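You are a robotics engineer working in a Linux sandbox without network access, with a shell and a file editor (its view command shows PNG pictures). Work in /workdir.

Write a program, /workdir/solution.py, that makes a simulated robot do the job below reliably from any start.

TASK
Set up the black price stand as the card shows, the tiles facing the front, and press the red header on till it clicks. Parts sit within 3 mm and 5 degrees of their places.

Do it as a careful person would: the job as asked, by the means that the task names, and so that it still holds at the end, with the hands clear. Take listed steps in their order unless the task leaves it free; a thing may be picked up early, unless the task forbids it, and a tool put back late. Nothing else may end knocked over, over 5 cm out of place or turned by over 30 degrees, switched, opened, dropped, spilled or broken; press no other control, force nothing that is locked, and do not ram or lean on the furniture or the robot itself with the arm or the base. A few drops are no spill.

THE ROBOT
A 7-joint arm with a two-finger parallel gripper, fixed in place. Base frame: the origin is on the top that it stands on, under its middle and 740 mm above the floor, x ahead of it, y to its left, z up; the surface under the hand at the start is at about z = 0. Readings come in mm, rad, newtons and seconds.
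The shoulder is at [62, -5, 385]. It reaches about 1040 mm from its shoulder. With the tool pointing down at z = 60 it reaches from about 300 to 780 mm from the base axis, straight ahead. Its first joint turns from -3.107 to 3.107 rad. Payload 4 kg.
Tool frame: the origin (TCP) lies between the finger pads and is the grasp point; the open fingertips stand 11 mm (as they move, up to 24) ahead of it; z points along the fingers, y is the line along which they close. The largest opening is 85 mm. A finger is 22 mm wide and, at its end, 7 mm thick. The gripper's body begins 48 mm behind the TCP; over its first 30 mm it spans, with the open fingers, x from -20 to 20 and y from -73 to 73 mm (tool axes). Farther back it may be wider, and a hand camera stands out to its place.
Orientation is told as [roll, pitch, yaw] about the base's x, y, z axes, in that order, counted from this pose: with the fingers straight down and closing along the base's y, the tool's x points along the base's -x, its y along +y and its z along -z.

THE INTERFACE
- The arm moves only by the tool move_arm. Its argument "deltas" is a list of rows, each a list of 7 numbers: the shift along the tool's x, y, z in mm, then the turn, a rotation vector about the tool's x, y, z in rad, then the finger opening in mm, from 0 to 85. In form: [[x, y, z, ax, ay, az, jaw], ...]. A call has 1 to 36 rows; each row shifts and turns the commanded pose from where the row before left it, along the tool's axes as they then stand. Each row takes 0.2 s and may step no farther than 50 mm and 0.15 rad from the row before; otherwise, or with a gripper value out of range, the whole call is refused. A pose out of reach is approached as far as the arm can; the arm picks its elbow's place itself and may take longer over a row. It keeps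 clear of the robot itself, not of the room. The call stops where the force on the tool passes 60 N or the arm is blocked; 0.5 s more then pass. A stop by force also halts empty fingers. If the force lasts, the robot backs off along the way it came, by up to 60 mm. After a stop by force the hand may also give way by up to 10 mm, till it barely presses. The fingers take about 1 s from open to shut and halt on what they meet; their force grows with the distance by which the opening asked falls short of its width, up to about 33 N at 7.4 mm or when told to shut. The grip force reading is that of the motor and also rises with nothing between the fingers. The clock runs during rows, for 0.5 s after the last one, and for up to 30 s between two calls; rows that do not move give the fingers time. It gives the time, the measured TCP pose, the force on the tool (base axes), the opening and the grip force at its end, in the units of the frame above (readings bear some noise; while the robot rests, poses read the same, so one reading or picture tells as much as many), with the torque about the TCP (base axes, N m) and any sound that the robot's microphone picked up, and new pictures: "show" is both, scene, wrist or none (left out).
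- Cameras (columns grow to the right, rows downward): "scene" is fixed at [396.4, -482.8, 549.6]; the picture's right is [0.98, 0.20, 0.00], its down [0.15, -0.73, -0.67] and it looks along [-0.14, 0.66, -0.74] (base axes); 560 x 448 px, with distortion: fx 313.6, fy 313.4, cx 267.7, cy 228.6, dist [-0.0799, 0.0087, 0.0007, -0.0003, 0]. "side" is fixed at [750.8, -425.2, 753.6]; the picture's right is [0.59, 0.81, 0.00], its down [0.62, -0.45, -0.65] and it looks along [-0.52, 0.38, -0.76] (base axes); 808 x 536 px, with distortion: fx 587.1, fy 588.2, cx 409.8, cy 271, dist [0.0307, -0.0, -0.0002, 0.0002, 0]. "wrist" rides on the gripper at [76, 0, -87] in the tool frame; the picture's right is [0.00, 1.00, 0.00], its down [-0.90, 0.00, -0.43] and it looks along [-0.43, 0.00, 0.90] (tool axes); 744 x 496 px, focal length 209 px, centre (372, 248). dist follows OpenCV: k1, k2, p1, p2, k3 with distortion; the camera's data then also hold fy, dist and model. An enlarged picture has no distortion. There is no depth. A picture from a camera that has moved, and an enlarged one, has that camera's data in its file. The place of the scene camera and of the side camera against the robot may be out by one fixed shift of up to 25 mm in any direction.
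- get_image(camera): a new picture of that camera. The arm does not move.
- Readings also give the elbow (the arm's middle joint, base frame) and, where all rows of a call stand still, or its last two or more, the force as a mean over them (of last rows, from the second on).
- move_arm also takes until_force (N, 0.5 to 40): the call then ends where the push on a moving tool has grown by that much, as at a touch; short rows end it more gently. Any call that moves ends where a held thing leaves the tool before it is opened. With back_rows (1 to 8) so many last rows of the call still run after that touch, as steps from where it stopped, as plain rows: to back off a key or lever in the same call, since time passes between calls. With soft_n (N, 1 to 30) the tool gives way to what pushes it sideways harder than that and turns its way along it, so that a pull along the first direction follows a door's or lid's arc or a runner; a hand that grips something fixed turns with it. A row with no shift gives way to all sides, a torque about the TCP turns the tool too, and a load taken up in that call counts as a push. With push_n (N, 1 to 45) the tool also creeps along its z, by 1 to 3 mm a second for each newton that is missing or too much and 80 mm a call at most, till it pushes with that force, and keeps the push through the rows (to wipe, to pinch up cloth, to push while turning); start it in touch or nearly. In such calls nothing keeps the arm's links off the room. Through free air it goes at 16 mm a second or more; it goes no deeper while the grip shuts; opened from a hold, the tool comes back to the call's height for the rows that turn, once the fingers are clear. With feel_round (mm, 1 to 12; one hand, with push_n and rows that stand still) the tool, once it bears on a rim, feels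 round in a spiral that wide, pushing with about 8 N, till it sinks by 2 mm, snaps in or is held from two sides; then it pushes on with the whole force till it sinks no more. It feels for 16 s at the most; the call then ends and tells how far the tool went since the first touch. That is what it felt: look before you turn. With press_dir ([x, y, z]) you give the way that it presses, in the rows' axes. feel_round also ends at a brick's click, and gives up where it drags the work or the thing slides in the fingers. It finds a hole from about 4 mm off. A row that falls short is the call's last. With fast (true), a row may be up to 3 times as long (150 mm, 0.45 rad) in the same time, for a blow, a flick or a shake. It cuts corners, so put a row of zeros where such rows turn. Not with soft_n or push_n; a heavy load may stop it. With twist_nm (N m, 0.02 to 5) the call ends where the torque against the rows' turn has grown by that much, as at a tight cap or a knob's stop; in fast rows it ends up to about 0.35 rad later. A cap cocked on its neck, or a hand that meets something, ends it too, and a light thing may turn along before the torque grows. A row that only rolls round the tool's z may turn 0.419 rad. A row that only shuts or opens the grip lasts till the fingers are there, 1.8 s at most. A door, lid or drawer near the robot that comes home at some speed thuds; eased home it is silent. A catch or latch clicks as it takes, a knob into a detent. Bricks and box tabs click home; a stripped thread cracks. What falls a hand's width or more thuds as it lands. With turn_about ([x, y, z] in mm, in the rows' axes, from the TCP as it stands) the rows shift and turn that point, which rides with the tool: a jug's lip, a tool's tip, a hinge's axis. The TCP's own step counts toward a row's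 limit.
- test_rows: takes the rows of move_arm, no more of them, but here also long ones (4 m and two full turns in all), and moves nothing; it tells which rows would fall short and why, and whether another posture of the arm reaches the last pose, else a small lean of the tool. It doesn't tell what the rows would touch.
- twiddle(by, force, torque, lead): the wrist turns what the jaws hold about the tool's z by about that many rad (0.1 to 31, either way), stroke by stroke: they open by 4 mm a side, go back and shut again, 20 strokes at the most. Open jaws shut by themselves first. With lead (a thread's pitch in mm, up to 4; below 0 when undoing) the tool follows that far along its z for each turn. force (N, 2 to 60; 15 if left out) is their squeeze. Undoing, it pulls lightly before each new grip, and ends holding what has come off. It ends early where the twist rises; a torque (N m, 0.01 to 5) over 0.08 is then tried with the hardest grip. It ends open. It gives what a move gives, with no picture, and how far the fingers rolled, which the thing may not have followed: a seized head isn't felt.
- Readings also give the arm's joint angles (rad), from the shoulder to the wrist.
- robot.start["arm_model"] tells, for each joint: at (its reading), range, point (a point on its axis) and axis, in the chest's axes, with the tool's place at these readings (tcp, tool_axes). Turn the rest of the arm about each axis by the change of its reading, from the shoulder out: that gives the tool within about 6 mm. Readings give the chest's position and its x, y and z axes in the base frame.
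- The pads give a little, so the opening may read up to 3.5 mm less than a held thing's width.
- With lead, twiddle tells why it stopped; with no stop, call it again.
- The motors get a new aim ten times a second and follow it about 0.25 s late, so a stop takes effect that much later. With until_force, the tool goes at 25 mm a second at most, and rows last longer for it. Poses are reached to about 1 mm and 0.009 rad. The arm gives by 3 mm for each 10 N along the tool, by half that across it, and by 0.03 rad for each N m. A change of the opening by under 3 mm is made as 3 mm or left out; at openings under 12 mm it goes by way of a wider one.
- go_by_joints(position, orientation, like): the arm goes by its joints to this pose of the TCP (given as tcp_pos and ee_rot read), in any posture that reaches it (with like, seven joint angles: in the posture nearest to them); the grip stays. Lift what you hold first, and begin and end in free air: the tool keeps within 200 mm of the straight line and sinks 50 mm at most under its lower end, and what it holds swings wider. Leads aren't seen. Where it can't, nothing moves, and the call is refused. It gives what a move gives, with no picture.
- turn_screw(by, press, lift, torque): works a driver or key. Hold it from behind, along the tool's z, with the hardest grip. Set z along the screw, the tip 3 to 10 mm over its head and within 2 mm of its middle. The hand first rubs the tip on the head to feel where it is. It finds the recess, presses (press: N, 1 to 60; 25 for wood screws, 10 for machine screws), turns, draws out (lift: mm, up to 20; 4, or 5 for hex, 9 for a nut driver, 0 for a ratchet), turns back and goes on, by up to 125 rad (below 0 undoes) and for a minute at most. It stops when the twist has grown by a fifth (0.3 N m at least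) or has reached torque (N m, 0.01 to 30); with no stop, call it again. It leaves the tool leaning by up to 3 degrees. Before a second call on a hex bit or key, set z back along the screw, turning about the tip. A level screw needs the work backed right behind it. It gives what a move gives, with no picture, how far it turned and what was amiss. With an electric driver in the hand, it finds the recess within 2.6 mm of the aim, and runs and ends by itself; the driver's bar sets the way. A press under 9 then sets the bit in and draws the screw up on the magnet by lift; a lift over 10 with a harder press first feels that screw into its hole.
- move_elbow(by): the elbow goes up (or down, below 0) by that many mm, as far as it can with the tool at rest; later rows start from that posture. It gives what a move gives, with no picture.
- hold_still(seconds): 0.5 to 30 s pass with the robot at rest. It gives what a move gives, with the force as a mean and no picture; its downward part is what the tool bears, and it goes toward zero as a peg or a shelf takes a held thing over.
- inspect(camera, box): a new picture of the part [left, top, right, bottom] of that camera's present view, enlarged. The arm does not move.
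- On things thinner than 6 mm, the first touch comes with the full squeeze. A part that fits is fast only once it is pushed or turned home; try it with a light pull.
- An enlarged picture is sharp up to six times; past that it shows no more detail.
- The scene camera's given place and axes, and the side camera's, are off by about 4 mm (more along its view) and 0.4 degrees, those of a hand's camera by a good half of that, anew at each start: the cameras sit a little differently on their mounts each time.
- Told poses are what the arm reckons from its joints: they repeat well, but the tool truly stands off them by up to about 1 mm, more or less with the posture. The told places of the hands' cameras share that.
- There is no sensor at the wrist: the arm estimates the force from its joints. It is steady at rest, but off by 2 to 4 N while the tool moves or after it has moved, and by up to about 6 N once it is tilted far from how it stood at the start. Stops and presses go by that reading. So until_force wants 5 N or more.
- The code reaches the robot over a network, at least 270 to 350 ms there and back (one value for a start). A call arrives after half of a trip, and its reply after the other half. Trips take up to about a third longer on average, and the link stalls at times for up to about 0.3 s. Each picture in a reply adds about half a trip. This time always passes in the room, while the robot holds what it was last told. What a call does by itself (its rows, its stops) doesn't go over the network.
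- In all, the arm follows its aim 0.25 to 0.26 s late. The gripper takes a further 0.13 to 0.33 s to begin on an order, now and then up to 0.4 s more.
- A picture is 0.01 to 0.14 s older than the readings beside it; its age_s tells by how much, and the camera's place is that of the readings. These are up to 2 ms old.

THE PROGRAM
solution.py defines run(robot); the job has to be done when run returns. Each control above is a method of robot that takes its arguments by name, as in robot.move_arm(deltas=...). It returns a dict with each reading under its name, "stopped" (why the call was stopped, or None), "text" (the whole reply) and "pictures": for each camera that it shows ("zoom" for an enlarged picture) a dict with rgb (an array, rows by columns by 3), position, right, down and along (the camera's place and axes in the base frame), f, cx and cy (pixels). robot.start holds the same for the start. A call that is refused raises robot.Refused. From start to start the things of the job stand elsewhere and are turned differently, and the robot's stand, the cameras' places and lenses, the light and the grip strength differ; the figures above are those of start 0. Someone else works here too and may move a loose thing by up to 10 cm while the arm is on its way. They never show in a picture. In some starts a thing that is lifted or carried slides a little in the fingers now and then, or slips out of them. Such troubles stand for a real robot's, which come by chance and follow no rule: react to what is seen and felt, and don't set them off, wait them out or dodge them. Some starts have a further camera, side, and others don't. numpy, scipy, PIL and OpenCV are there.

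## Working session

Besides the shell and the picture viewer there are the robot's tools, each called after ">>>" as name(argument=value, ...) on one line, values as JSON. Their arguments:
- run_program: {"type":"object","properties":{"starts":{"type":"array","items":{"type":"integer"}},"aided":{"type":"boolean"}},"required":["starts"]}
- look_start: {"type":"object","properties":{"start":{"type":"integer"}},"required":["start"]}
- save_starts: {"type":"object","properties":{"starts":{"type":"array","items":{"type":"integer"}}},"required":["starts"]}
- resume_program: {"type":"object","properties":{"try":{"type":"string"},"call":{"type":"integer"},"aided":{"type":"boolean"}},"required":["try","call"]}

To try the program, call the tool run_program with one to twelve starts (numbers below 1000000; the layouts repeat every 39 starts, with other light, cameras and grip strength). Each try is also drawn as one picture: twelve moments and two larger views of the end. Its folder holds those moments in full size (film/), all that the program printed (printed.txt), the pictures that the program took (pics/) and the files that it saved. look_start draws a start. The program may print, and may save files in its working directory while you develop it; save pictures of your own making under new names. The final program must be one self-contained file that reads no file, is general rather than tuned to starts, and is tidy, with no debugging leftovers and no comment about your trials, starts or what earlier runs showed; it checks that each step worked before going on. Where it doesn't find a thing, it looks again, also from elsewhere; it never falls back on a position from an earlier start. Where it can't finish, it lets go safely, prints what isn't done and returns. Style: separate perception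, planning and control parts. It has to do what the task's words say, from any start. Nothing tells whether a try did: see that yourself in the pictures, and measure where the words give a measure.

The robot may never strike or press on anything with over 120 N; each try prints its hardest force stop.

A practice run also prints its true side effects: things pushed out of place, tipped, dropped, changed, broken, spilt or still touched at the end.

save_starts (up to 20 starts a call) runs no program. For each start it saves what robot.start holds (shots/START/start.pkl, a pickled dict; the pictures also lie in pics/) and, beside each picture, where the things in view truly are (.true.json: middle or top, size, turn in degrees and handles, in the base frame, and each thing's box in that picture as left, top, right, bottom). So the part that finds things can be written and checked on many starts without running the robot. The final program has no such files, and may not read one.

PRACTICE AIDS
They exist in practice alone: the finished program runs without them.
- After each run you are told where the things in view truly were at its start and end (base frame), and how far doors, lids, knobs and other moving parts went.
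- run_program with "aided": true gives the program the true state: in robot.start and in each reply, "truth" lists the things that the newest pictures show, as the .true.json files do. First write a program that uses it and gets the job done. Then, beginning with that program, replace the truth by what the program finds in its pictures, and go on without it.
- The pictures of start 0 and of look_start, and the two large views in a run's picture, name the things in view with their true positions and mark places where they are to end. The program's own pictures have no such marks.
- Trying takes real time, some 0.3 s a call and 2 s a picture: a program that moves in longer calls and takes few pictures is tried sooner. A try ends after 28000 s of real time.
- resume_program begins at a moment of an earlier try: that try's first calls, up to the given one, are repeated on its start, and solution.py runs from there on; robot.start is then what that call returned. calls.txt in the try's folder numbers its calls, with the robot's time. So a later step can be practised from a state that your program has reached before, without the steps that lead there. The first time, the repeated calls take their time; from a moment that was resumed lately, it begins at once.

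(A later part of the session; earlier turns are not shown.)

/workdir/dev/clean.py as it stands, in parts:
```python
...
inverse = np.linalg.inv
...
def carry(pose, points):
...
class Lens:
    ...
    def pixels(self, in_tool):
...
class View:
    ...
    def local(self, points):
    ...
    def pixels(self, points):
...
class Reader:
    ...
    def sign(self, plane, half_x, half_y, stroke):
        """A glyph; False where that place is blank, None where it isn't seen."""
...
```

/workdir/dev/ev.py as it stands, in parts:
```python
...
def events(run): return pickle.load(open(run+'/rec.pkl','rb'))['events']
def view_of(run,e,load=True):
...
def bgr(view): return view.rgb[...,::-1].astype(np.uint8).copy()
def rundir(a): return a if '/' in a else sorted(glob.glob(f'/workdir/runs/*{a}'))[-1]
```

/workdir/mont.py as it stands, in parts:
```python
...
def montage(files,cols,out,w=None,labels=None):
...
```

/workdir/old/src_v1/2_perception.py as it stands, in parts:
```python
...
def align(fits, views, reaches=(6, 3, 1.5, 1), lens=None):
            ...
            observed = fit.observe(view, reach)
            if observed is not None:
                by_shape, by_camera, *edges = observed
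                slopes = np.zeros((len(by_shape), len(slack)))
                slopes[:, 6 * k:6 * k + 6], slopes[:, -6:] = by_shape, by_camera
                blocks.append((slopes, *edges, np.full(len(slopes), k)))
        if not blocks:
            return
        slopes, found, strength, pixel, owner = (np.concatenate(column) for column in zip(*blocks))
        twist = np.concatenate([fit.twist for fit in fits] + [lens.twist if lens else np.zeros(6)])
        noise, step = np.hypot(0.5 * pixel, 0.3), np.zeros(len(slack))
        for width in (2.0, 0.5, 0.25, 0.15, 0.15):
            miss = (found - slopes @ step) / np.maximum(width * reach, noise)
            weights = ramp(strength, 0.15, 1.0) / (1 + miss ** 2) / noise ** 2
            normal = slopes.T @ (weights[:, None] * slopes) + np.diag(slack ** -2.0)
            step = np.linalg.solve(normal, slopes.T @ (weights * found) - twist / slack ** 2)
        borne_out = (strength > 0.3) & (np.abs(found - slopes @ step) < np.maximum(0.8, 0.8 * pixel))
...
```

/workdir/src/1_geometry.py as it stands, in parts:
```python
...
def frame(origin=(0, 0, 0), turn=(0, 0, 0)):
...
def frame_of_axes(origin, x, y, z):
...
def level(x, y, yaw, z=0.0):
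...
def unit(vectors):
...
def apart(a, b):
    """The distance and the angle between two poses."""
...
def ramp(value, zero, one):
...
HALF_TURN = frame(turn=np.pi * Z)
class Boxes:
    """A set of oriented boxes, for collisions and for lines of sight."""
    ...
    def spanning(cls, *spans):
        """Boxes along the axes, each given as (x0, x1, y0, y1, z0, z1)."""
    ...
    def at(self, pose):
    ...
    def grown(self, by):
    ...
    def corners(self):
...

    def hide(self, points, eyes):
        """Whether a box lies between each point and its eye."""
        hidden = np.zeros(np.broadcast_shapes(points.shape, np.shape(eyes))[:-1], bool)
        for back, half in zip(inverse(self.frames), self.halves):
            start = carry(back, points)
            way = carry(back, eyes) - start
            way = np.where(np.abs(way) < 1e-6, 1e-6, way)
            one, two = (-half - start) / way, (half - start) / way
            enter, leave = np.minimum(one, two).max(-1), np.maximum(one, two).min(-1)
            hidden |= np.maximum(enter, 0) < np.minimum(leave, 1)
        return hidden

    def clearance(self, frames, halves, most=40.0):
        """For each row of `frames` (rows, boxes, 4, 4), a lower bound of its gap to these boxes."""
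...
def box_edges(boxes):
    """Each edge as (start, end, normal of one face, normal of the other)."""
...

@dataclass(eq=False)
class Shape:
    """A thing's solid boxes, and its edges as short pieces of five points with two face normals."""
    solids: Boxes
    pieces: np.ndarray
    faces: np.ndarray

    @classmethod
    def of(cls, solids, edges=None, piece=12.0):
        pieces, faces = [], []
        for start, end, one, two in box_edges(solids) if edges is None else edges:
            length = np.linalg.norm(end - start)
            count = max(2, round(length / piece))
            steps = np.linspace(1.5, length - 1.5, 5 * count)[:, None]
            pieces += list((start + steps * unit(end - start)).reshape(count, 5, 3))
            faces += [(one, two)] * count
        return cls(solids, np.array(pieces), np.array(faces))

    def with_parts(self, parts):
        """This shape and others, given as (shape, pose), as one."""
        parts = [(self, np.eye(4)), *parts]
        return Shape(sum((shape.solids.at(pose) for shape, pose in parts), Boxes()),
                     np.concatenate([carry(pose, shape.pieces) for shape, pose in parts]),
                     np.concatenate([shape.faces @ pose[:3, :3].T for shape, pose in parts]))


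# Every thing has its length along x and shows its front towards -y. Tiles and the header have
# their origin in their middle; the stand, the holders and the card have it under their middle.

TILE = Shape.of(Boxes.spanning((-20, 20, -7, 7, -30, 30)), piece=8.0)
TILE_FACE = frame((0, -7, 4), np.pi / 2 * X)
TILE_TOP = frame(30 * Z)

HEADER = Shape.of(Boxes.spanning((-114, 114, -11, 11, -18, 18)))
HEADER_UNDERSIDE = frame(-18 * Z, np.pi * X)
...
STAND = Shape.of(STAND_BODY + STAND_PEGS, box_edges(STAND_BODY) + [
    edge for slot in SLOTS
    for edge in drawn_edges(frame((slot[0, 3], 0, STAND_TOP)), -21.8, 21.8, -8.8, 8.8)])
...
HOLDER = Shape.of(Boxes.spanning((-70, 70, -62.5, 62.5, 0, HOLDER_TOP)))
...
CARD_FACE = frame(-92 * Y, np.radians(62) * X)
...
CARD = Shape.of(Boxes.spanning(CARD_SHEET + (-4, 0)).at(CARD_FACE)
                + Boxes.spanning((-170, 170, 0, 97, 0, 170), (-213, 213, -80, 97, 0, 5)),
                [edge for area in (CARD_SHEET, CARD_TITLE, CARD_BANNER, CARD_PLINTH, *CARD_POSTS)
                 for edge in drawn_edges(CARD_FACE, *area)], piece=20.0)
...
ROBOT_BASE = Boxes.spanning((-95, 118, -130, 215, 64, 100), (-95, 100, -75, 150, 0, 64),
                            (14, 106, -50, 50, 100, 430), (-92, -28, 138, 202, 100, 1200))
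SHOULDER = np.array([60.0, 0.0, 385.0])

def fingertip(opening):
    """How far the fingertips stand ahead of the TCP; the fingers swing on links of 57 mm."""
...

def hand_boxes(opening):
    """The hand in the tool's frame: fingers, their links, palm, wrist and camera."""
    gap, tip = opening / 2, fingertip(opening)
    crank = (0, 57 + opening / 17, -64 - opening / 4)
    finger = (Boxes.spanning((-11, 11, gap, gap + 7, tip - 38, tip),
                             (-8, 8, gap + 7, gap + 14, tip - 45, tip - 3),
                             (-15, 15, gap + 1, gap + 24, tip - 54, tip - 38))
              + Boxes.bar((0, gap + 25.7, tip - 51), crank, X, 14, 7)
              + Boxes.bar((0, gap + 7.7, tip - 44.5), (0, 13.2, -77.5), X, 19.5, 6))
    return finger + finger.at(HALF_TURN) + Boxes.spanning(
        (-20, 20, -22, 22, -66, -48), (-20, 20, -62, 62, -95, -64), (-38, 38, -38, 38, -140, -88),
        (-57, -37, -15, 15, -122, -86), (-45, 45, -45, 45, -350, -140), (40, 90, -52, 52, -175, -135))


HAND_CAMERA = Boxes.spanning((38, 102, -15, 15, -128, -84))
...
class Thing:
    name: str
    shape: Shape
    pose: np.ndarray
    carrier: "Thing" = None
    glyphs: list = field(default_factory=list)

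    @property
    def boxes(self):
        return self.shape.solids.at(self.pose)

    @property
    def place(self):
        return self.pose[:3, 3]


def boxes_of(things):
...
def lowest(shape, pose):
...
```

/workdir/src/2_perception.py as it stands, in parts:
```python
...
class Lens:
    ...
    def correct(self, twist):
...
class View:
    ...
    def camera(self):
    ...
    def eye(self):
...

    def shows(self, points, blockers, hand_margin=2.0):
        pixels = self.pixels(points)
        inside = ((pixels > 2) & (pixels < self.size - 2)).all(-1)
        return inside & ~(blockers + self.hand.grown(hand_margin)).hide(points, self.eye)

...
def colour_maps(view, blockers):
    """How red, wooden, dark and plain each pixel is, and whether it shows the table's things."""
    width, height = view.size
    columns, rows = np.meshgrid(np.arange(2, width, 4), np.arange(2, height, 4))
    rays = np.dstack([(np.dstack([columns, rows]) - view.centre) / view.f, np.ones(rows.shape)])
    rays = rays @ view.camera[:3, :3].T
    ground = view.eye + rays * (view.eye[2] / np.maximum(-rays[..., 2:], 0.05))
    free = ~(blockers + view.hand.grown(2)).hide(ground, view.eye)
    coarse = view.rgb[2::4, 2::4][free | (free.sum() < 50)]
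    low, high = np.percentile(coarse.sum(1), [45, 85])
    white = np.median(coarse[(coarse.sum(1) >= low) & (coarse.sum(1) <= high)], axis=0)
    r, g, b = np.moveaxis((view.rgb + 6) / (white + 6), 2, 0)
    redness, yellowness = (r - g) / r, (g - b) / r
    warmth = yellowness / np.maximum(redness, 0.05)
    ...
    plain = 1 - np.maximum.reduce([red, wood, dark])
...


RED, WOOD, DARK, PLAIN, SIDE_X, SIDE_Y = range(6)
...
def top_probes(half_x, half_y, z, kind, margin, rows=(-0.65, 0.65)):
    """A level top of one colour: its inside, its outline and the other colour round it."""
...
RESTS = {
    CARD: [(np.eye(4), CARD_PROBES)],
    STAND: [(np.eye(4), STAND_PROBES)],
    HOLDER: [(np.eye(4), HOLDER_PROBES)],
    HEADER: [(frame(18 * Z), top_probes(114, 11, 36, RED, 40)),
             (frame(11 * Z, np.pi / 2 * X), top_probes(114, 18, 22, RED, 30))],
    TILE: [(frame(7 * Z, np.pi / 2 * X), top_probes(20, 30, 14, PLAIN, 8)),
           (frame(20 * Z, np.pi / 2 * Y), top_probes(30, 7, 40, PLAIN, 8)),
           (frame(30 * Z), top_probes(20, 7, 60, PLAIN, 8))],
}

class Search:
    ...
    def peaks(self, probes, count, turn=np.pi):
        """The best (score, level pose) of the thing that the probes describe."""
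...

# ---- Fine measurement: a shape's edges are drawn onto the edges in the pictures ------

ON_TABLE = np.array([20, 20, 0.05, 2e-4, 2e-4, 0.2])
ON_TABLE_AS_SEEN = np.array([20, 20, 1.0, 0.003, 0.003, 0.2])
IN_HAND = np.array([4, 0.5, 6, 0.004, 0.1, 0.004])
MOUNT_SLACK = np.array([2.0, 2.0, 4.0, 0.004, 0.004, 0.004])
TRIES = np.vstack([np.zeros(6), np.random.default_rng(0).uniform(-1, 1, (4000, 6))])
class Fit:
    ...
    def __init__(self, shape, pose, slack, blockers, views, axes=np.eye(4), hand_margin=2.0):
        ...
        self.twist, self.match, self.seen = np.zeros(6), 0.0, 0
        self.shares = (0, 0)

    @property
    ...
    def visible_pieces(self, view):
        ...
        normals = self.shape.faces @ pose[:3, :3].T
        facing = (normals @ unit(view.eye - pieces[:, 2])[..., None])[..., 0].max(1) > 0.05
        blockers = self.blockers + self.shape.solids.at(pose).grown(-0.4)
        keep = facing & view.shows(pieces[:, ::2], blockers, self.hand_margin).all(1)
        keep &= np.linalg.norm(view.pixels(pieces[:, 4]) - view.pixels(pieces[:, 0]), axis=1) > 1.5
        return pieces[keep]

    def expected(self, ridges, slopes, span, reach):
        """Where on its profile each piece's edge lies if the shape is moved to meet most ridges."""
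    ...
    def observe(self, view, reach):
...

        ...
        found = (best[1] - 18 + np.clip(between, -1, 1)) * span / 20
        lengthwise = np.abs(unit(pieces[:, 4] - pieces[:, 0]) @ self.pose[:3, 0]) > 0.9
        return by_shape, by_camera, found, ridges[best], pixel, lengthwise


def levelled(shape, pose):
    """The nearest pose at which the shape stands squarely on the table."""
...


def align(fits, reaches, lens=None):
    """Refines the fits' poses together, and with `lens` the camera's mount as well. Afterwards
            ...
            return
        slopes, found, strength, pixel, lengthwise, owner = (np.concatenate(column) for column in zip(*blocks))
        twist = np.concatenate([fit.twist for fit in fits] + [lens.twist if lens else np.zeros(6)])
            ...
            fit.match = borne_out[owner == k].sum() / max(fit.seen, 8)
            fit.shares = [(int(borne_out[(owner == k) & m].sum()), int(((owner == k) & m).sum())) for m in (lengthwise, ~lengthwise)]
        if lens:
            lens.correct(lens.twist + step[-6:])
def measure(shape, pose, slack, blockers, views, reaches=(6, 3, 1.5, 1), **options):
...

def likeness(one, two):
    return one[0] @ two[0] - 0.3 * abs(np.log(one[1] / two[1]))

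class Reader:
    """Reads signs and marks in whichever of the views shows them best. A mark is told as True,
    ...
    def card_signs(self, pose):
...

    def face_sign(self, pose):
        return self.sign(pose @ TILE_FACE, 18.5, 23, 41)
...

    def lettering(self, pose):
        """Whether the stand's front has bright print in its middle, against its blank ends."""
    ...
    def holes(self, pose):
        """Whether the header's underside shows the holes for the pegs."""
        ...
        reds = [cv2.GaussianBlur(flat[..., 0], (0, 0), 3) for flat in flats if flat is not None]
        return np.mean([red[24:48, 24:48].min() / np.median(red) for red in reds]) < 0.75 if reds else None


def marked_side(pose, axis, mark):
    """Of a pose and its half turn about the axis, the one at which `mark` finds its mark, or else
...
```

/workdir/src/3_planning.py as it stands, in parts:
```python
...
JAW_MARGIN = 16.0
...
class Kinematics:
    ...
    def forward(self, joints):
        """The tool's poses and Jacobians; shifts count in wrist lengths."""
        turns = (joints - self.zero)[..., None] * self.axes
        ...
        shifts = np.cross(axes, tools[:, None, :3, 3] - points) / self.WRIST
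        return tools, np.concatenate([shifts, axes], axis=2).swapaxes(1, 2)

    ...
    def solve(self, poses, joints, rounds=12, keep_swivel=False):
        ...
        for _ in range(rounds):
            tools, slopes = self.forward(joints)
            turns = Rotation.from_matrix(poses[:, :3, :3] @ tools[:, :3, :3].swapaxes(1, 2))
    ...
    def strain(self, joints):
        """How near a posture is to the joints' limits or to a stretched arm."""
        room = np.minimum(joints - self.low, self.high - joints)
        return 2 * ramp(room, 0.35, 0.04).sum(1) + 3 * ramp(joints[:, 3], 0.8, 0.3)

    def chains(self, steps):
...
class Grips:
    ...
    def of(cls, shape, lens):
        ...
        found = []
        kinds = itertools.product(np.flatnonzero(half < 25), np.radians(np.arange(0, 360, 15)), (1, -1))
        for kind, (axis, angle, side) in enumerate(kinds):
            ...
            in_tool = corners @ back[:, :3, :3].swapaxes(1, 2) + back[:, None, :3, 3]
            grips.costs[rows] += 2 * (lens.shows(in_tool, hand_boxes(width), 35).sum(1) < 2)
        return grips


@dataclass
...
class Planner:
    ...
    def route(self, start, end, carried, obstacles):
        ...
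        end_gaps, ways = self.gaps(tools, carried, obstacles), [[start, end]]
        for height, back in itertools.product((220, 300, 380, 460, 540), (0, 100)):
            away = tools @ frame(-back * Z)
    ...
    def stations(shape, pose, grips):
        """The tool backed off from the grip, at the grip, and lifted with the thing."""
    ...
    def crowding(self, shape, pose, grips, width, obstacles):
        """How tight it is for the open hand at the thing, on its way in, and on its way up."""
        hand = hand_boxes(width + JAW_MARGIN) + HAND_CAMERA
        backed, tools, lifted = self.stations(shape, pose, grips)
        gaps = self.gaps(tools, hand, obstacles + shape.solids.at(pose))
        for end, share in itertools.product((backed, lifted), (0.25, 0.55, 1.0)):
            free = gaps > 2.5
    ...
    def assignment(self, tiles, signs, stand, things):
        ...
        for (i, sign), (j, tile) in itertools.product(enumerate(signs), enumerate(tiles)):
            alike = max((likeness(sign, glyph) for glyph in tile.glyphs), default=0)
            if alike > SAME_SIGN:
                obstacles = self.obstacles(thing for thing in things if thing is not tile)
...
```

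View /workdir/tmp/m.png

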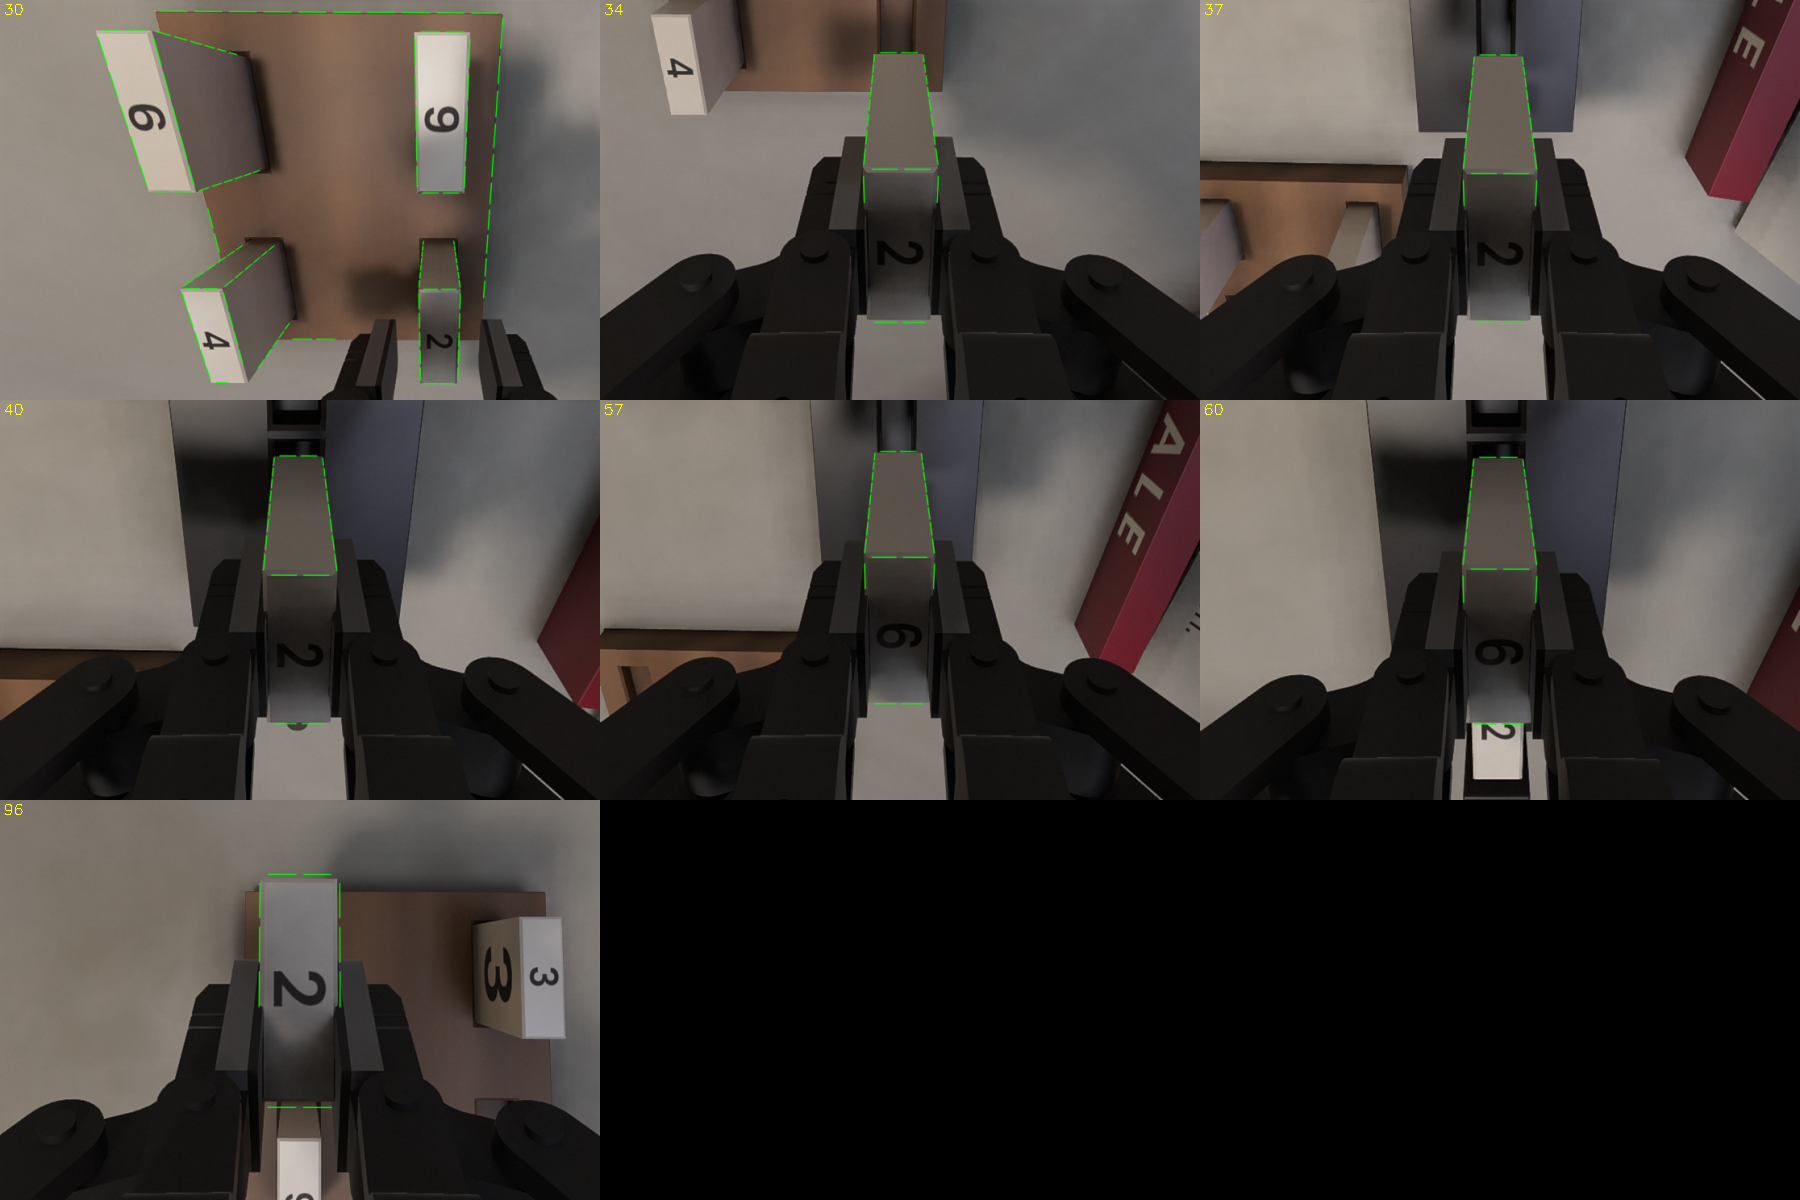

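```bash
cd /workdir/dev && cat > t_zoom.py <<'E'
from inhand import *
run=rundir('014_start10')
ev=[e for e in events(run)]
print([(e['n'],e['kind'],e['shape']) for e in ev if e['n']>100])
ims=[]
def crop(e,pt,half=12):
    v=view_of(run,e); p=carry(e['pose'],np.array(pt,float)); c=v.pixels(p[None])[0]; k=v.f/v.local(p[None])[0,2]
    s=400/(2*half*k); M=np.array([[s,0,200-s*(c[0]-.5)],[0,s,200-s*(c[1]-.5)]])
    im=cv2.warpAffine(bgr(v),M,(400,400),flags=cv2.INTER_CUBIC)
    im=np.clip((im/255.)**.6*255,0,255).astype(np.uint8)
    ims.append(im)
def near_corner(e,half,zs):
    v=view_of(run,e); cam=(inverse(e['pose'])@v.camera)[:3,3]
    return (np.sign(cam[0])*half[0],np.sign(cam[1])*half[1],zs)
for sh,half,z in (('header',(114,11),18),('stand',(120,37.5),28),('holder',(70,62.5),18),('tile',(20,7),30)):
    es=[e for e in ev if e['shape']==sh and e['kind']=='confirm']
    for e in (es[0],es[1],es[-1]): crop(e,near_corner(e,half,z))
montage(ims,6,'/workdir/tmp/m.png',300,['']*12)
E
python3 t_zoom.py
```

```text
[(102, 'confirm', 'holder'), (102, 'confirm', 'tile'), (104, 'confirm', 'holder'), (104, 'confirm', 'tile'), (108, 'in_hand', 'tile'), (111, 'confirm', 'stand'), (112, 'in_hand', 'tile'), (114, 'confirm', 'stand'), (115, 'in_hand', 'tile'), (120, 'confirm', 'stand'), (120, 'confirm', 'tile'), (123, 'confirm', 'header'), (125, 'confirm', 'header'), (129, 'in_hand', 'header'), (132, 'confirm', 'stand'), (133, 'in_hand', 'header'), (135, 'confirm', 'stand'), (136, 'in_hand', 'header'), (141, 'confirm', 'stand'), (141, 'confirm', 'header'), (144, 'confirm', 'stand'), (144, 'confirm', 'header')]
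```

View /workdir/tmp/m.png

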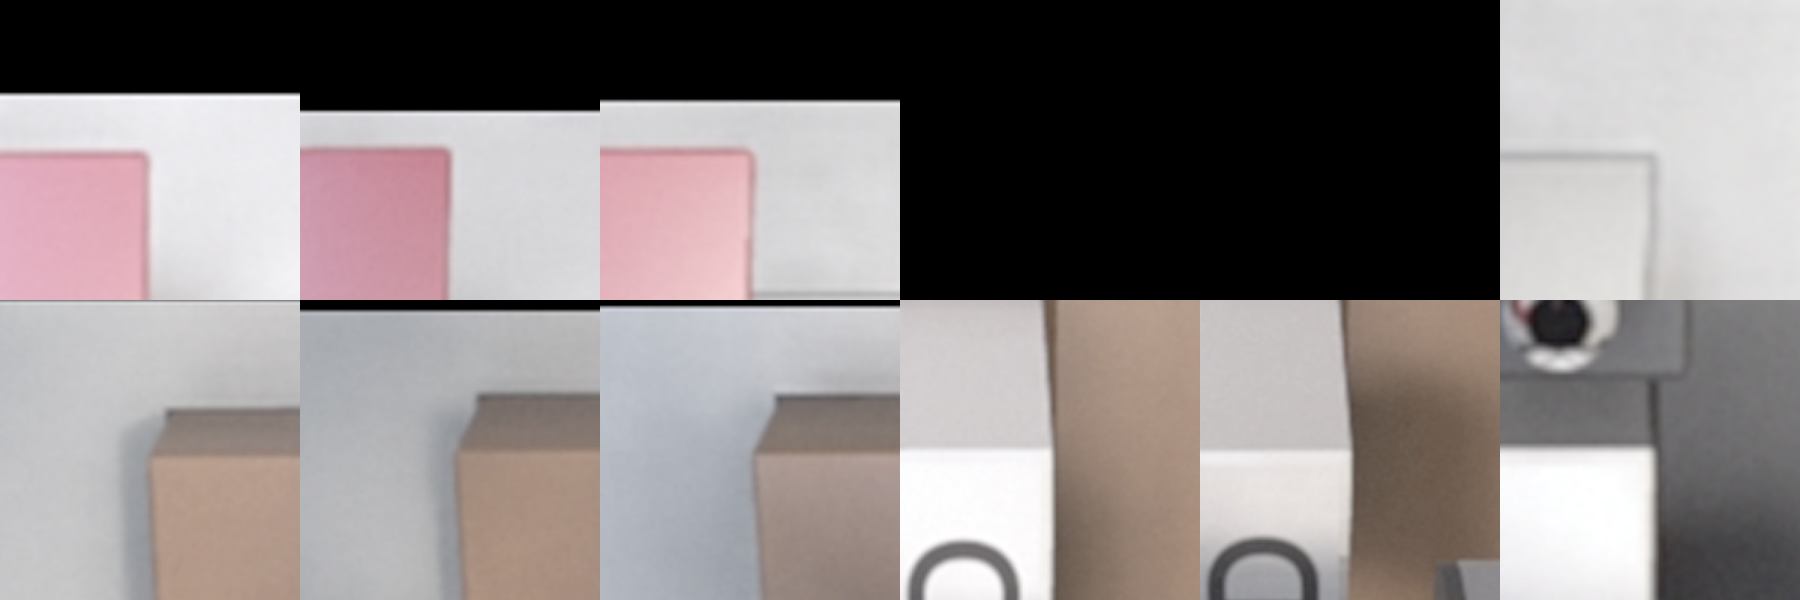

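```bash
cd /workdir && cp -r src old/src_v2 && python3 - <<'E'
def sub(path, pairs):
    s=open(path).read()
    for a,b in pairs:
        assert s.count(a)==1,(path,a,s.count(a))
        s=s.replace(a,b)
    open(path,'w').write(s)
def between(path,a,b,new):
    s=open(path).read(); i=s.index(a); j=s.index(b,i) if b else len(s)
    open(path,'w').write(s[:i]+new+s[j:])

G='src/1_geometry.py'
between(G,'@dataclass(eq=False)\nclass Shape','# Every thing has its length','''@dataclass(eq=False)
class Shape:
    """A thing's solid boxes, and its edges as short pieces of five points, each with the normals
    of its two faces and the width of its bevel."""
    solids: Boxes
    pieces: np.ndarray
    faces: np.ndarray
    bevels: np.ndarray

    @classmethod
    def of(cls, solids, edges=None, piece=12.0, bevel=0.0):
        pieces, faces = [], []
        for start, end, one, two in box_edges(solids) if edges is None else edges:
            length = np.linalg.norm(end - start)
            count = max(2, round(length / piece))
            steps = np.linspace(1.5, length - 1.5, 5 * count)[:, None]
            pieces += list((start + steps * unit(end - start)).reshape(count, 5, 3))
            faces += [(one, two)] * count
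        return cls(solids, np.array(pieces), np.array(faces), np.full(len(pieces), bevel))

    def with_parts(self, parts):
        """This shape and others, given as (shape, pose), as one."""
        parts = [(self, np.eye(4)), *parts]
        return Shape(sum((shape.solids.at(pose) for shape, pose in parts), Boxes()),
                     np.concatenate([carry(pose, shape.pieces) for shape, pose in parts]),
                     np.concatenate([shape.faces @ pose[:3, :3].T for shape, pose in parts]),
                     np.concatenate([shape.bevels for shape, _ in parts]))


''')
sub(G,[('(-20, 20, -7, 7, -30, 30)), piece=8.0)','(-20, 20, -7, 7, -30, 30)), piece=8.0, bevel=0.8)'),
 ('(-114, 114, -11, 11, -18, 18)))','(-114, 114, -11, 11, -18, 18)), bevel=1.0)'),
 ('SHOULDER = np.array([60.0, 0.0, 385.0])','SHOULDER, MAST = np.array([60.0, 0.0, 385.0]), np.array([-60.0, 170.0])'),
 ('''    def hide(self, points, eyes):''','''    def contain(self, points):
        inside = np.zeros(points.shape[:-1], bool)
        for back, half in zip(inverse(self.frames), self.halves):
            inside |= (np.abs(carry(back, points)) < half).all(-1)
        return inside

    def hide(self, points, eyes):'''),
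 ('''    glyphs: list = field(default_factory=list)
''','''    glyphs: list = field(default_factory=list)
    is_read: bool = False
'''),
])

P='src/2_perception.py'
sub(P,[
('''    def shows(self, points, blockers, hand_margin=2.0):''','''    def rays(self, pixels):
        local = np.concatenate([(pixels - self.centre) / self.f, np.ones_like(pixels[..., :1])], axis=-1)
        return local @ self.camera[:3, :3].T

    def shows(self, points, blockers, hand_margin=2.0):'''),
('''    columns, rows = np.meshgrid(np.arange(2, width, 4), np.arange(2, height, 4))
    rays = np.dstack([(np.dstack([columns, rows]) - view.centre) / view.f, np.ones(rows.shape)])
    rays = rays @ view.camera[:3, :3].T
''','''    rays = view.rays(np.dstack(np.meshgrid(np.arange(2, width, 4), np.arange(2, height, 4))))
'''),
('''    TILE: [(frame(7 * Z, np.pi / 2 * X), top_probes(20, 30, 14, PLAIN, 8)),
           (frame(20 * Z, np.pi / 2 * Y), top_probes(30, 7, 40, PLAIN, 8)),
           (frame(30 * Z), top_probes(20, 7, 60, PLAIN, 8))],
''',''),
('''# ---- Fine measurement: a''','''# ---- Search for a box that may lie in any way: straight edges, matched between views -

class Lines:
    """The straight edges in a view, and each pixel's distance from those of each direction."""

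    WAYS = 10

    def __init__(self, view):
        detector = cv2.createLineSegmentDetector(cv2.LSD_REFINE_STD, quant=1.0)
        found = detector.detect((15 * view.tones.mean(2)).astype(np.uint8))[0]
        ends = np.zeros((0, 2, 2)) if found is None else found.reshape(-1, 2, 2).astype(float)
        ends = ends[np.linalg.norm(ends[:, 1] - ends[:, 0], axis=1) > 9]
        self.view, self.rays = view, view.rays(ends + 0.5)
        self.distances = np.zeros((self.WAYS, *view.size[::-1]), np.float32)
        for way, distances in enumerate(self.distances):
            alike = np.abs((self.way(*ends.swapaxes(0, 1)) - way + self.WAYS / 2) % self.WAYS - self.WAYS / 2) < 0.9
            drawn = cv2.polylines(np.ones(distances.shape, np.uint8), ends[alike].round().astype(np.int32), False, 0)
            distances[:] = cv2.distanceTransform(drawn, cv2.DIST_L2, 3)

    def way(self, start, end):
        return np.arctan2(end[..., 1] - start[..., 1], end[..., 0] - start[..., 0]) * self.WAYS / np.pi

    def support(self, points, directions, tolerance):
        """How well the picture bears out an edge through each point in its direction, from 0 to 1."""
        pixels = self.view.pixels(points)
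        ways = np.round(self.way(pixels, self.view.pixels(points + directions))).astype(int) % self.WAYS
        spots = np.clip(pixels, 0, self.view.size - 1).astype(int)
        distances = self.distances[ways, spots[..., 1], spots[..., 0]] + np.abs(pixels - spots).max(-1) // 1
        return 1 / (1 + np.minimum(distances * self.view.local(points)[..., 2] / self.view.f / tolerance, 99) ** 2)


def edges_in_space(all_lines, area, known, longest, count=150):
    """The ends of the likeliest straight edges within the boxes `area` and off the `known` ones."""
    edges = []
    for one, two in itertools.permutations(all_lines, 2):
        planes = np.cross(two.rays[:, 0], two.rays[:, 1])
        depths = planes @ (two.view.eye - one.view.eye) / (one.rays @ planes.T + 1e-12)
        edges.append((one.view.eye + depths.swapaxes(1, 2)[..., None] * one.rays[:, None]).reshape(-1, 2, 3))
    edges = np.concatenate(edges)
    edges = edges[area.contain(edges).all(1)]
    lengths = np.linalg.norm(edges[:, 1] - edges[:, 0], axis=1)
    keep = (lengths > 11) & (lengths < longest + 4) & ~known.grown(2).contain(edges.mean(1))
    edges, lengths = edges[keep], lengths[keep]
    points, directions = np.linspace(edges[:, 0], edges[:, 1], 9)[1:-1], unit(edges[:, 1] - edges[:, 0])
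    support = np.mean([lines.support(points, directions, 1.0) for lines in all_lines], axis=(0, 1))
    return edges[np.argsort(-support - 0.2 * lengths / longest)[:count]]


def box_poses(half, edges, rolls=48):
    """Poses of a box with these half sizes that has a corner at an end of an edge and lies along it."""
    edges = np.concatenate([edges, edges[:, ::-1]])
    lengths, along = np.linalg.norm(edges[:, 1] - edges[:, 0], axis=1), unit(edges[:, 1] - edges[:, 0])
    across = unit(np.cross(along, np.eye(3)[np.abs(along).argmin(1)]))
    angles = np.linspace(0, 2 * np.pi, rolls, endpoint=False)[:, None, None]
    across = np.cos(angles) * across + np.sin(angles) * np.cross(along, across)
    axes = np.stack(np.broadcast_arrays(along, across, np.cross(along, across)), axis=-1)
    poses = []
    for k, side in itertools.product(range(3), (1, -1)):
        pose = np.tile(np.eye(4), (*axes.shape[:2], 1, 1))
        pose[..., :3, :3] = np.roll(axes, k, axis=-1)
        pose[..., :3, 3] = edges[:, 0] + axes @ (np.roll(half, -k) * (1, 1, side))
        poses.append(pose[:, (lengths < 2 * half[k] + 4) & (lengths > 0.7 * half[k])].reshape(-1, 4, 4))
    return np.concatenate(poses)


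def likely_poses(shape, views, area, known, count=15):
    """The poses within `area` at which the views show most of a box-shaped thing's edges."""
    all_lines, half = [Lines(view) for view in views], shape.solids.halves[0]
    poses = box_poses(half, edges_in_space(all_lines, area, known, 2 * half.max()))
    poses = poses[(poses[:, 2, 3] - np.abs(poses[:, 2, :3]) @ half > -5) & ~known.grown(3).contain(poses[:, :3, 3])]
    pieces, faces = shape.pieces[::2], shape.faces[::2]
    points = pieces[:, 2] @ poses[:, :3, :3].swapaxes(1, 2) + poses[:, None, :3, 3]
    directions = unit(pieces[:, 4] - pieces[:, 0]) @ poses[:, :3, :3].swapaxes(1, 2)
    scores = np.zeros(len(poses))
    for lines in all_lines:
        eyes = ((lines.view.eye - poses[:, None, :3, 3]) @ poses[:, :3, :3])[:, 0]
        facing = (np.einsum("pfk,nk->npf", faces, eyes) > np.abs(faces) @ half).any(2)
        scores += (lines.support(points, directions, 2.0) * facing).sum(1) / facing.sum(1)
    best = []
    while len(best) < count and scores.max(initial=0) > 0:
        best.append(poses[scores.argmax()])
        parallel = np.abs((poses[:, :3, :3] * best[-1][:3, :3]).sum(1)).min(1) > 0.96
        scores[parallel & (np.linalg.norm((poses - best[-1])[:, :3, 3], axis=1) < 6)] = 0
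    return best


# ---- Fine measurement: a'''),
('''IN_HAND = np.array([4, 0.5, 6, 0.004, 0.1, 0.004])
''','''TUMBLED = np.array([20, 20, 3, 0.05, 0.05, 0.2])
SLID_DOWN = np.array([0.05, 0.5, 6, 0.004, 0.001, 0.004])
SLID_ANY_WAY = np.array([4, 0.5, 6, 0.004, 0.1, 0.004])
'''),
('''        self.shares = (0, 0)
''',''),
('''        facing = (normals @ unit(view.eye - pieces[:, 2])[..., None])[..., 0].max(1) > 0.05
        blockers = self.blockers + self.shape.solids.at(pose).grown(-0.4)
        keep = facing & view.shows(pieces[:, ::2], blockers, self.hand_margin).all(1)
        keep &= np.linalg.norm(view.pixels(pieces[:, 4]) - view.pixels(pieces[:, 0]), axis=1) > 1.5
        return pieces[keep]
''','''        facing = (normals @ unit(view.eye - pieces[:, 2])[..., None])[..., 0]
        blockers = self.blockers + self.shape.solids.at(pose).grown(-0.4)
        keep = (facing.max(1) > 0.05) & view.shows(pieces[:, ::2], blockers, self.hand_margin).all(1)
        keep &= np.linalg.norm(view.pixels(pieces[:, 4]) - view.pixels(pieces[:, 0]), axis=1) > 1.5
        cut_off = np.where(facing.min(1, keepdims=True) > 0.05, 0.5, np.abs(facing) > np.abs(facing[:, ::-1]))
        return (pieces - self.shape.bevels[:, None, None] * cut_off[:, None] @ normals)[keep]
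'''),
('''        lengthwise = np.abs(unit(pieces[:, 4] - pieces[:, 0]) @ self.pose[:3, 0]) > 0.9
        return by_shape, by_camera, found, ridges[best], pixel, lengthwise
''','''        return by_shape, by_camera, found, ridges[best], pixel
'''),
('pixel, lengthwise, owner =','pixel, owner ='),
('''            fit.shares = [(int(borne_out[(owner == k) & m].sum()), int(((owner == k) & m).sum())) for m in (lengthwise, ~lengthwise)]
''',''),
])
between(P,'def levelled(shape','def align(','')
between(P,'def likeness(one','class Reader','''def likeness(glyph, others):
    """How like the likest of the others a glyph is; 1 if they are the same."""
    return max(glyph[0] @ other[0] - 0.3 * abs(np.log(glyph[1] / other[1])) for other in others)


''')
between(P,'    def face_sign(self','    def lettering','''    def tile_signs(self, pose):
        return [self.sign(pose @ TILE_FACE, 18.5, 23, 41), self.sign(pose @ TILE_TOP, 19, 6.5, 17)]

''')
between(P,'def marked_side(',None,'''    def evidence(self, thing, pose):
        """How far what is seen speaks for a thing lying this way round, from about -1 to 1."""
        if thing.shape is TILE:
            return sum(likeness(sign, thing.glyphs or [sign]) - 0.5 if sign else -0.5
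                       for sign in self.tile_signs(pose) if sign is not None)
        mark = self.lettering(pose) if thing.shape is STAND else self.holes(pose)
        return 0.0 if mark is None else float(mark) - 0.5

    def right_way_round(self, thing):
        """Of the poses with the same outline, the one that print or holes bear out; else None."""
        axes = {TILE: (X, Y, Z), HEADER: (X,), STAND: (Z,)}[thing.shape]
        poses = [thing.pose] + [thing.pose @ frame(turn=np.pi * axis) for axis in axes]
        evidence = [self.evidence(thing, pose) for pose in poses]
        return poses[np.argmax(evidence)] if np.diff(sorted(evidence))[-1] > 0.12 else None


# ---- The scene -----------------------------------------------------------------------

class Scene:
    """The things found so far, each measured and read in the light of the others."""

    GOOD_MATCH = 0.7

    def __init__(self, lens):
        self.lens, self.things, self.calibration = lens, [], []

    def family(self, thing):
        """A thing and what it carries."""
        return [thing] + [other for other in self.things if other.carrier is thing]

    def others(self, thing):
        return [other for other in self.things if other is not thing and other.carrier is not thing]

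    def blockers(self, thing):
        return ROBOT_BASE + boxes_of(self.others(thing))

    def outline(self, thing):
        """The corners of what there is to see of a thing."""
        if thing.shape is CARD:
            return carry(thing.pose @ CARD_FACE, np.array([(x, y, 1) for x in (-185, 185) for y in (30, 210)]))
        return boxes_of(self.family(thing)).grown(4).corners()

    def put(self, thing, pose):
        shift = pose @ inverse(thing.pose)
        for member in self.family(thing):
            member.pose = shift @ member.pose

    def fit(self, thing, pose, views, slack, reaches):
        back = inverse(thing.pose)
        shape = thing.shape.with_parts((part.shape, back @ part.pose) for part in self.family(thing)[1:])
        return measure(shape, pose, slack, self.blockers(thing), views, reaches)

    def standing_candidates(self, thing, search):
        """The poses at which a search shows such a thing on the table, the likeliest first."""
        known, found = self.blockers(thing), []
        for rest, probes in RESTS[thing.shape]:
            for score, spot in search.peaks(probes, 6, np.pi * (1 + (thing.shape is CARD))):
                if thing.shape is not CARD and spot[:3, 0] @ thing.pose[:3, 0] < 0:
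                    spot = spot @ HALF_TURN
                boxes = thing.shape.solids.at(spot @ rest)
                if known.clearance(boxes.frames[None], boxes.halves)[0] > -15 and np.linalg.norm(spot[:2, 3]) < 1000:
                    fit = self.fit(thing, spot @ rest, search.views, ON_TABLE, (14, 9, 5, 3))
                    found.append((2 * score + fit.match, fit.pose))
        return [pose for merit, pose in sorted(found, key=lambda entry: -entry[0]) if merit > 1.7]

    def tumbled_candidates(self, thing, views, area):
        """The poses at which the views show a tile or the header, lying in any way; the likeliest first."""
        known = self.blockers(thing)
        fits = [self.fit(thing, pose, views, TUMBLED, (5, 3, 1.5, 1))
                for pose in likely_poses(thing.shape, views, area, known)]
        found = []
        for fit in sorted(fits, key=lambda fit: -fit.match * fit.seen / (fit.seen + 20)):
            is_free = lowest(thing.shape, fit.pose) > -4 and not known.contain(fit.pose[:3, 3])
            if fit.match > 0.6 and is_free and all(apart(fit.pose, pose)[0] > 5 for pose in found):
                found.append(fit.pose)
        return found

    def settle(self, thing, views):
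        """Measures a thing in close views, and the camera's mount with it. False if it isn't there."""
        slack = TUMBLED if thing.shape in (TILE, HEADER) else ON_TABLE
        fit = self.fit(thing, thing.pose, views, slack, {TILE: (3,), CARD: (25, 10, 5, 3)}.get(thing.shape, (14, 6, 3, 1.5)))
        mount = self.lens.twist
        if thing.shape is not CARD:
            align(self.calibration + [fit], (3, 1.5, 1) if thing.shape is TILE else (8, 5, 3, 1.5, 1), self.lens)
        if fit.match < self.GOOD_MATCH:
            self.lens.correct(mount)
            return False
        if slack is ON_TABLE and thing.shape is not CARD:
            self.calibration.append(fit)
        self.put(thing, fit.pose)
        return True

    def confirm(self, thing, view):
        """Measures a thing once more where it is taken to be. False if it is seen not to be there."""
        pose = thing.pose
        if thing.shape in (STAND, HOLDER):
            pose = level(*thing.place[:2], np.arctan2(pose[1, 0], pose[0, 0]))
        fit = self.fit(thing, pose, [view], AS_SEEN, (6, 3, 1.5, 1))
        if fit.match >= self.GOOD_MATCH:
            self.put(thing, fit.pose)
        return fit.match >= self.GOOD_MATCH or fit.seen < 8

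    def has_gone(self, thing, view):
        fit = self.fit(thing, thing.pose, [view], AS_SEEN, (6, 3, 1.5))
        return fit.seen > 30 and fit.match < 0.5

    def in_hand(self, thing, view):
        """The pose of a held thing, which may have slid down between the pads, or in some other way."""
        closing = view.tool[:3, 1]
        down = unit(closing * closing[2] - Z)
        options = dict(blockers=self.blockers(thing), views=[view], hand_margin=0.5, reaches=(6, 3, 1.5, 1),
                       axes=frame_of_axes(0 * Z, np.cross(closing, down), closing, down))
        fits = [measure(thing.shape, frame(slide * down) @ thing.pose, SLID_DOWN, **options) for slide in (0, 8, 16, 24)]
        fits.append(measure(thing.shape, max(fits, key=lambda fit: fit.match).pose, SLID_ANY_WAY, **options))
        best = fits[np.argmax([fit.match - doubt for fit, doubt in zip(fits, (0, 0.01, 0.02, 0.03, 0.04))])]
        return best.pose if best.match >= self.GOOD_MATCH else thing.pose

    def read(self, thing, views):
        """Reads what a thing shows, and turns its pose the right way round, as far as that is seen."""
        reader = Reader(views, self.blockers(thing))
        if thing.shape is HOLDER:
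            for tile in self.family(thing)[1:]:
                if not tile.is_read:
                    self.read(tile, views)
            thing.is_read = all(tile.is_read for tile in self.family(thing)[1:])
        elif thing.shape is CARD:
            thing.glyphs = reader.card_signs(thing.pose)
            thing.is_read = all(thing.glyphs)
        elif (pose := reader.right_way_round(thing)) is not None:
            thing.pose, thing.is_read = pose, True
            if thing.shape is TILE and not thing.glyphs:
                thing.glyphs = list(filter(None, reader.tile_signs(pose)))
                thing.is_read = bool(thing.glyphs)
''')
sub(P,[('ON_TABLE_AS_SEEN = ','AS_SEEN = '),('''if reds else None


    def evidence''','''if reds else None

    def evidence''')])

L='src/3_planning.py'
sub(L,[
('''        """The tool's poses and Jacobians; shifts count in wrist lengths."""''','''        """The tool's poses, its Jacobians (shifts count in wrist lengths) and the joints' places."""'''),
('return tools, np.concatenate([shifts, axes], axis=2).swapaxes(1, 2)','return tools, np.concatenate([shifts, axes], axis=2).swapaxes(1, 2), points'),
('tools, slopes = self.forward(joints)','tools, slopes, _ = self.forward(joints)'),
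('''        """How near a posture is to the joints' limits or to a stretched arm."""
        room = np.minimum(joints - self.low, self.high - joints)
        return 2 * ramp(room, 0.35, 0.04).sum(1) + 3 * ramp(joints[:, 3], 0.8, 0.3)
''','''        """How near a posture is to the joints' limits, to a stretched arm or to the robot's mast."""
        room = np.minimum(joints - self.low, self.high - joints)
        places = self.forward(joints)[2][:, 2:, :2]
        off_mast = np.linalg.norm(np.linspace(places[:, :-1], places[:, 1:], 4) - MAST, axis=-1).min((0, 2))
        return 2 * ramp(room, 0.35, 0.04).sum(1) + 3 * ramp(joints[:, 3], 0.8, 0.3) + 8 * ramp(off_mast, 175, 100)
'''),
('np.flatnonzero(half < 25)','np.flatnonzero(half < 32)'),
('''            grips.costs[rows] += 2 * (lens.shows(in_tool, hand_boxes(width), 35).sum(1) < 2)
''','''            grips.costs[rows] += 2 * (lens.shows(in_tool, hand_boxes(width), 35).sum(1) < 2)
        eyes = (grips.poses @ lens.mount)[:, :3, 3]
        grips.costs += 4 * ramp(np.linalg.norm(np.maximum(np.abs(eyes) - half, 0), axis=1), 65, 35)
'''),
('((220, 300, 380, 460, 540), (0, 100))','((180, 230, 300, 380, 460, 540), (0, 100))'),
('''        """How tight it is for the open hand at the thing, on its way in, and on its way up."""
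        hand = hand_boxes(width + JAW_MARGIN) + HAND_CAMERA
        backed, tools, lifted = self.stations(shape, pose, grips)
        gaps = self.gaps(tools, hand, obstacles + shape.solids.at(pose))
''','''        """How tight it is for the hand at the thing, open and shut, on its way in and on its way up."""
        hand = hand_boxes(width + JAW_MARGIN) + HAND_CAMERA
        backed, tools, lifted = self.stations(shape, pose, grips)
        gaps = self.gaps(tools, hand, shape.solids.at(pose))
        hand += pad_boxes(width) + pad_boxes(width).at(HALF_TURN)
        gaps = np.minimum(gaps, self.gaps(tools, hand, obstacles))
'''),
('''            alike = max((likeness(sign, glyph) for glyph in tile.glyphs), default=0)
''','''            alike = likeness(sign, tile.glyphs) if tile.glyphs else 0
'''),
])
sub(G,[('''def hand_boxes(opening):''','''def pad_boxes(opening):
    """The end of one finger, in the tool's frame."""
    gap, tip = opening / 2, fingertip(opening)
    return Boxes.spanning((-11, 11, gap, gap + 7, tip - 38, tip), (-8, 8, gap + 7, gap + 14, tip - 45, tip - 3))


def hand_boxes(opening):'''),
('''    finger = (Boxes.spanning((-11, 11, gap, gap + 7, tip - 38, tip),
                             (-8, 8, gap + 7, gap + 14, tip - 45, tip - 3),
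                             (-15, 15, gap + 1, gap + 24, tip - 54, tip - 38))
''','''    finger = (pad_boxes(opening) + Boxes.spanning((-15, 15, gap + 1, gap + 24, tip - 54, tip - 38))
''')])
E
```

```text
(no output)
```

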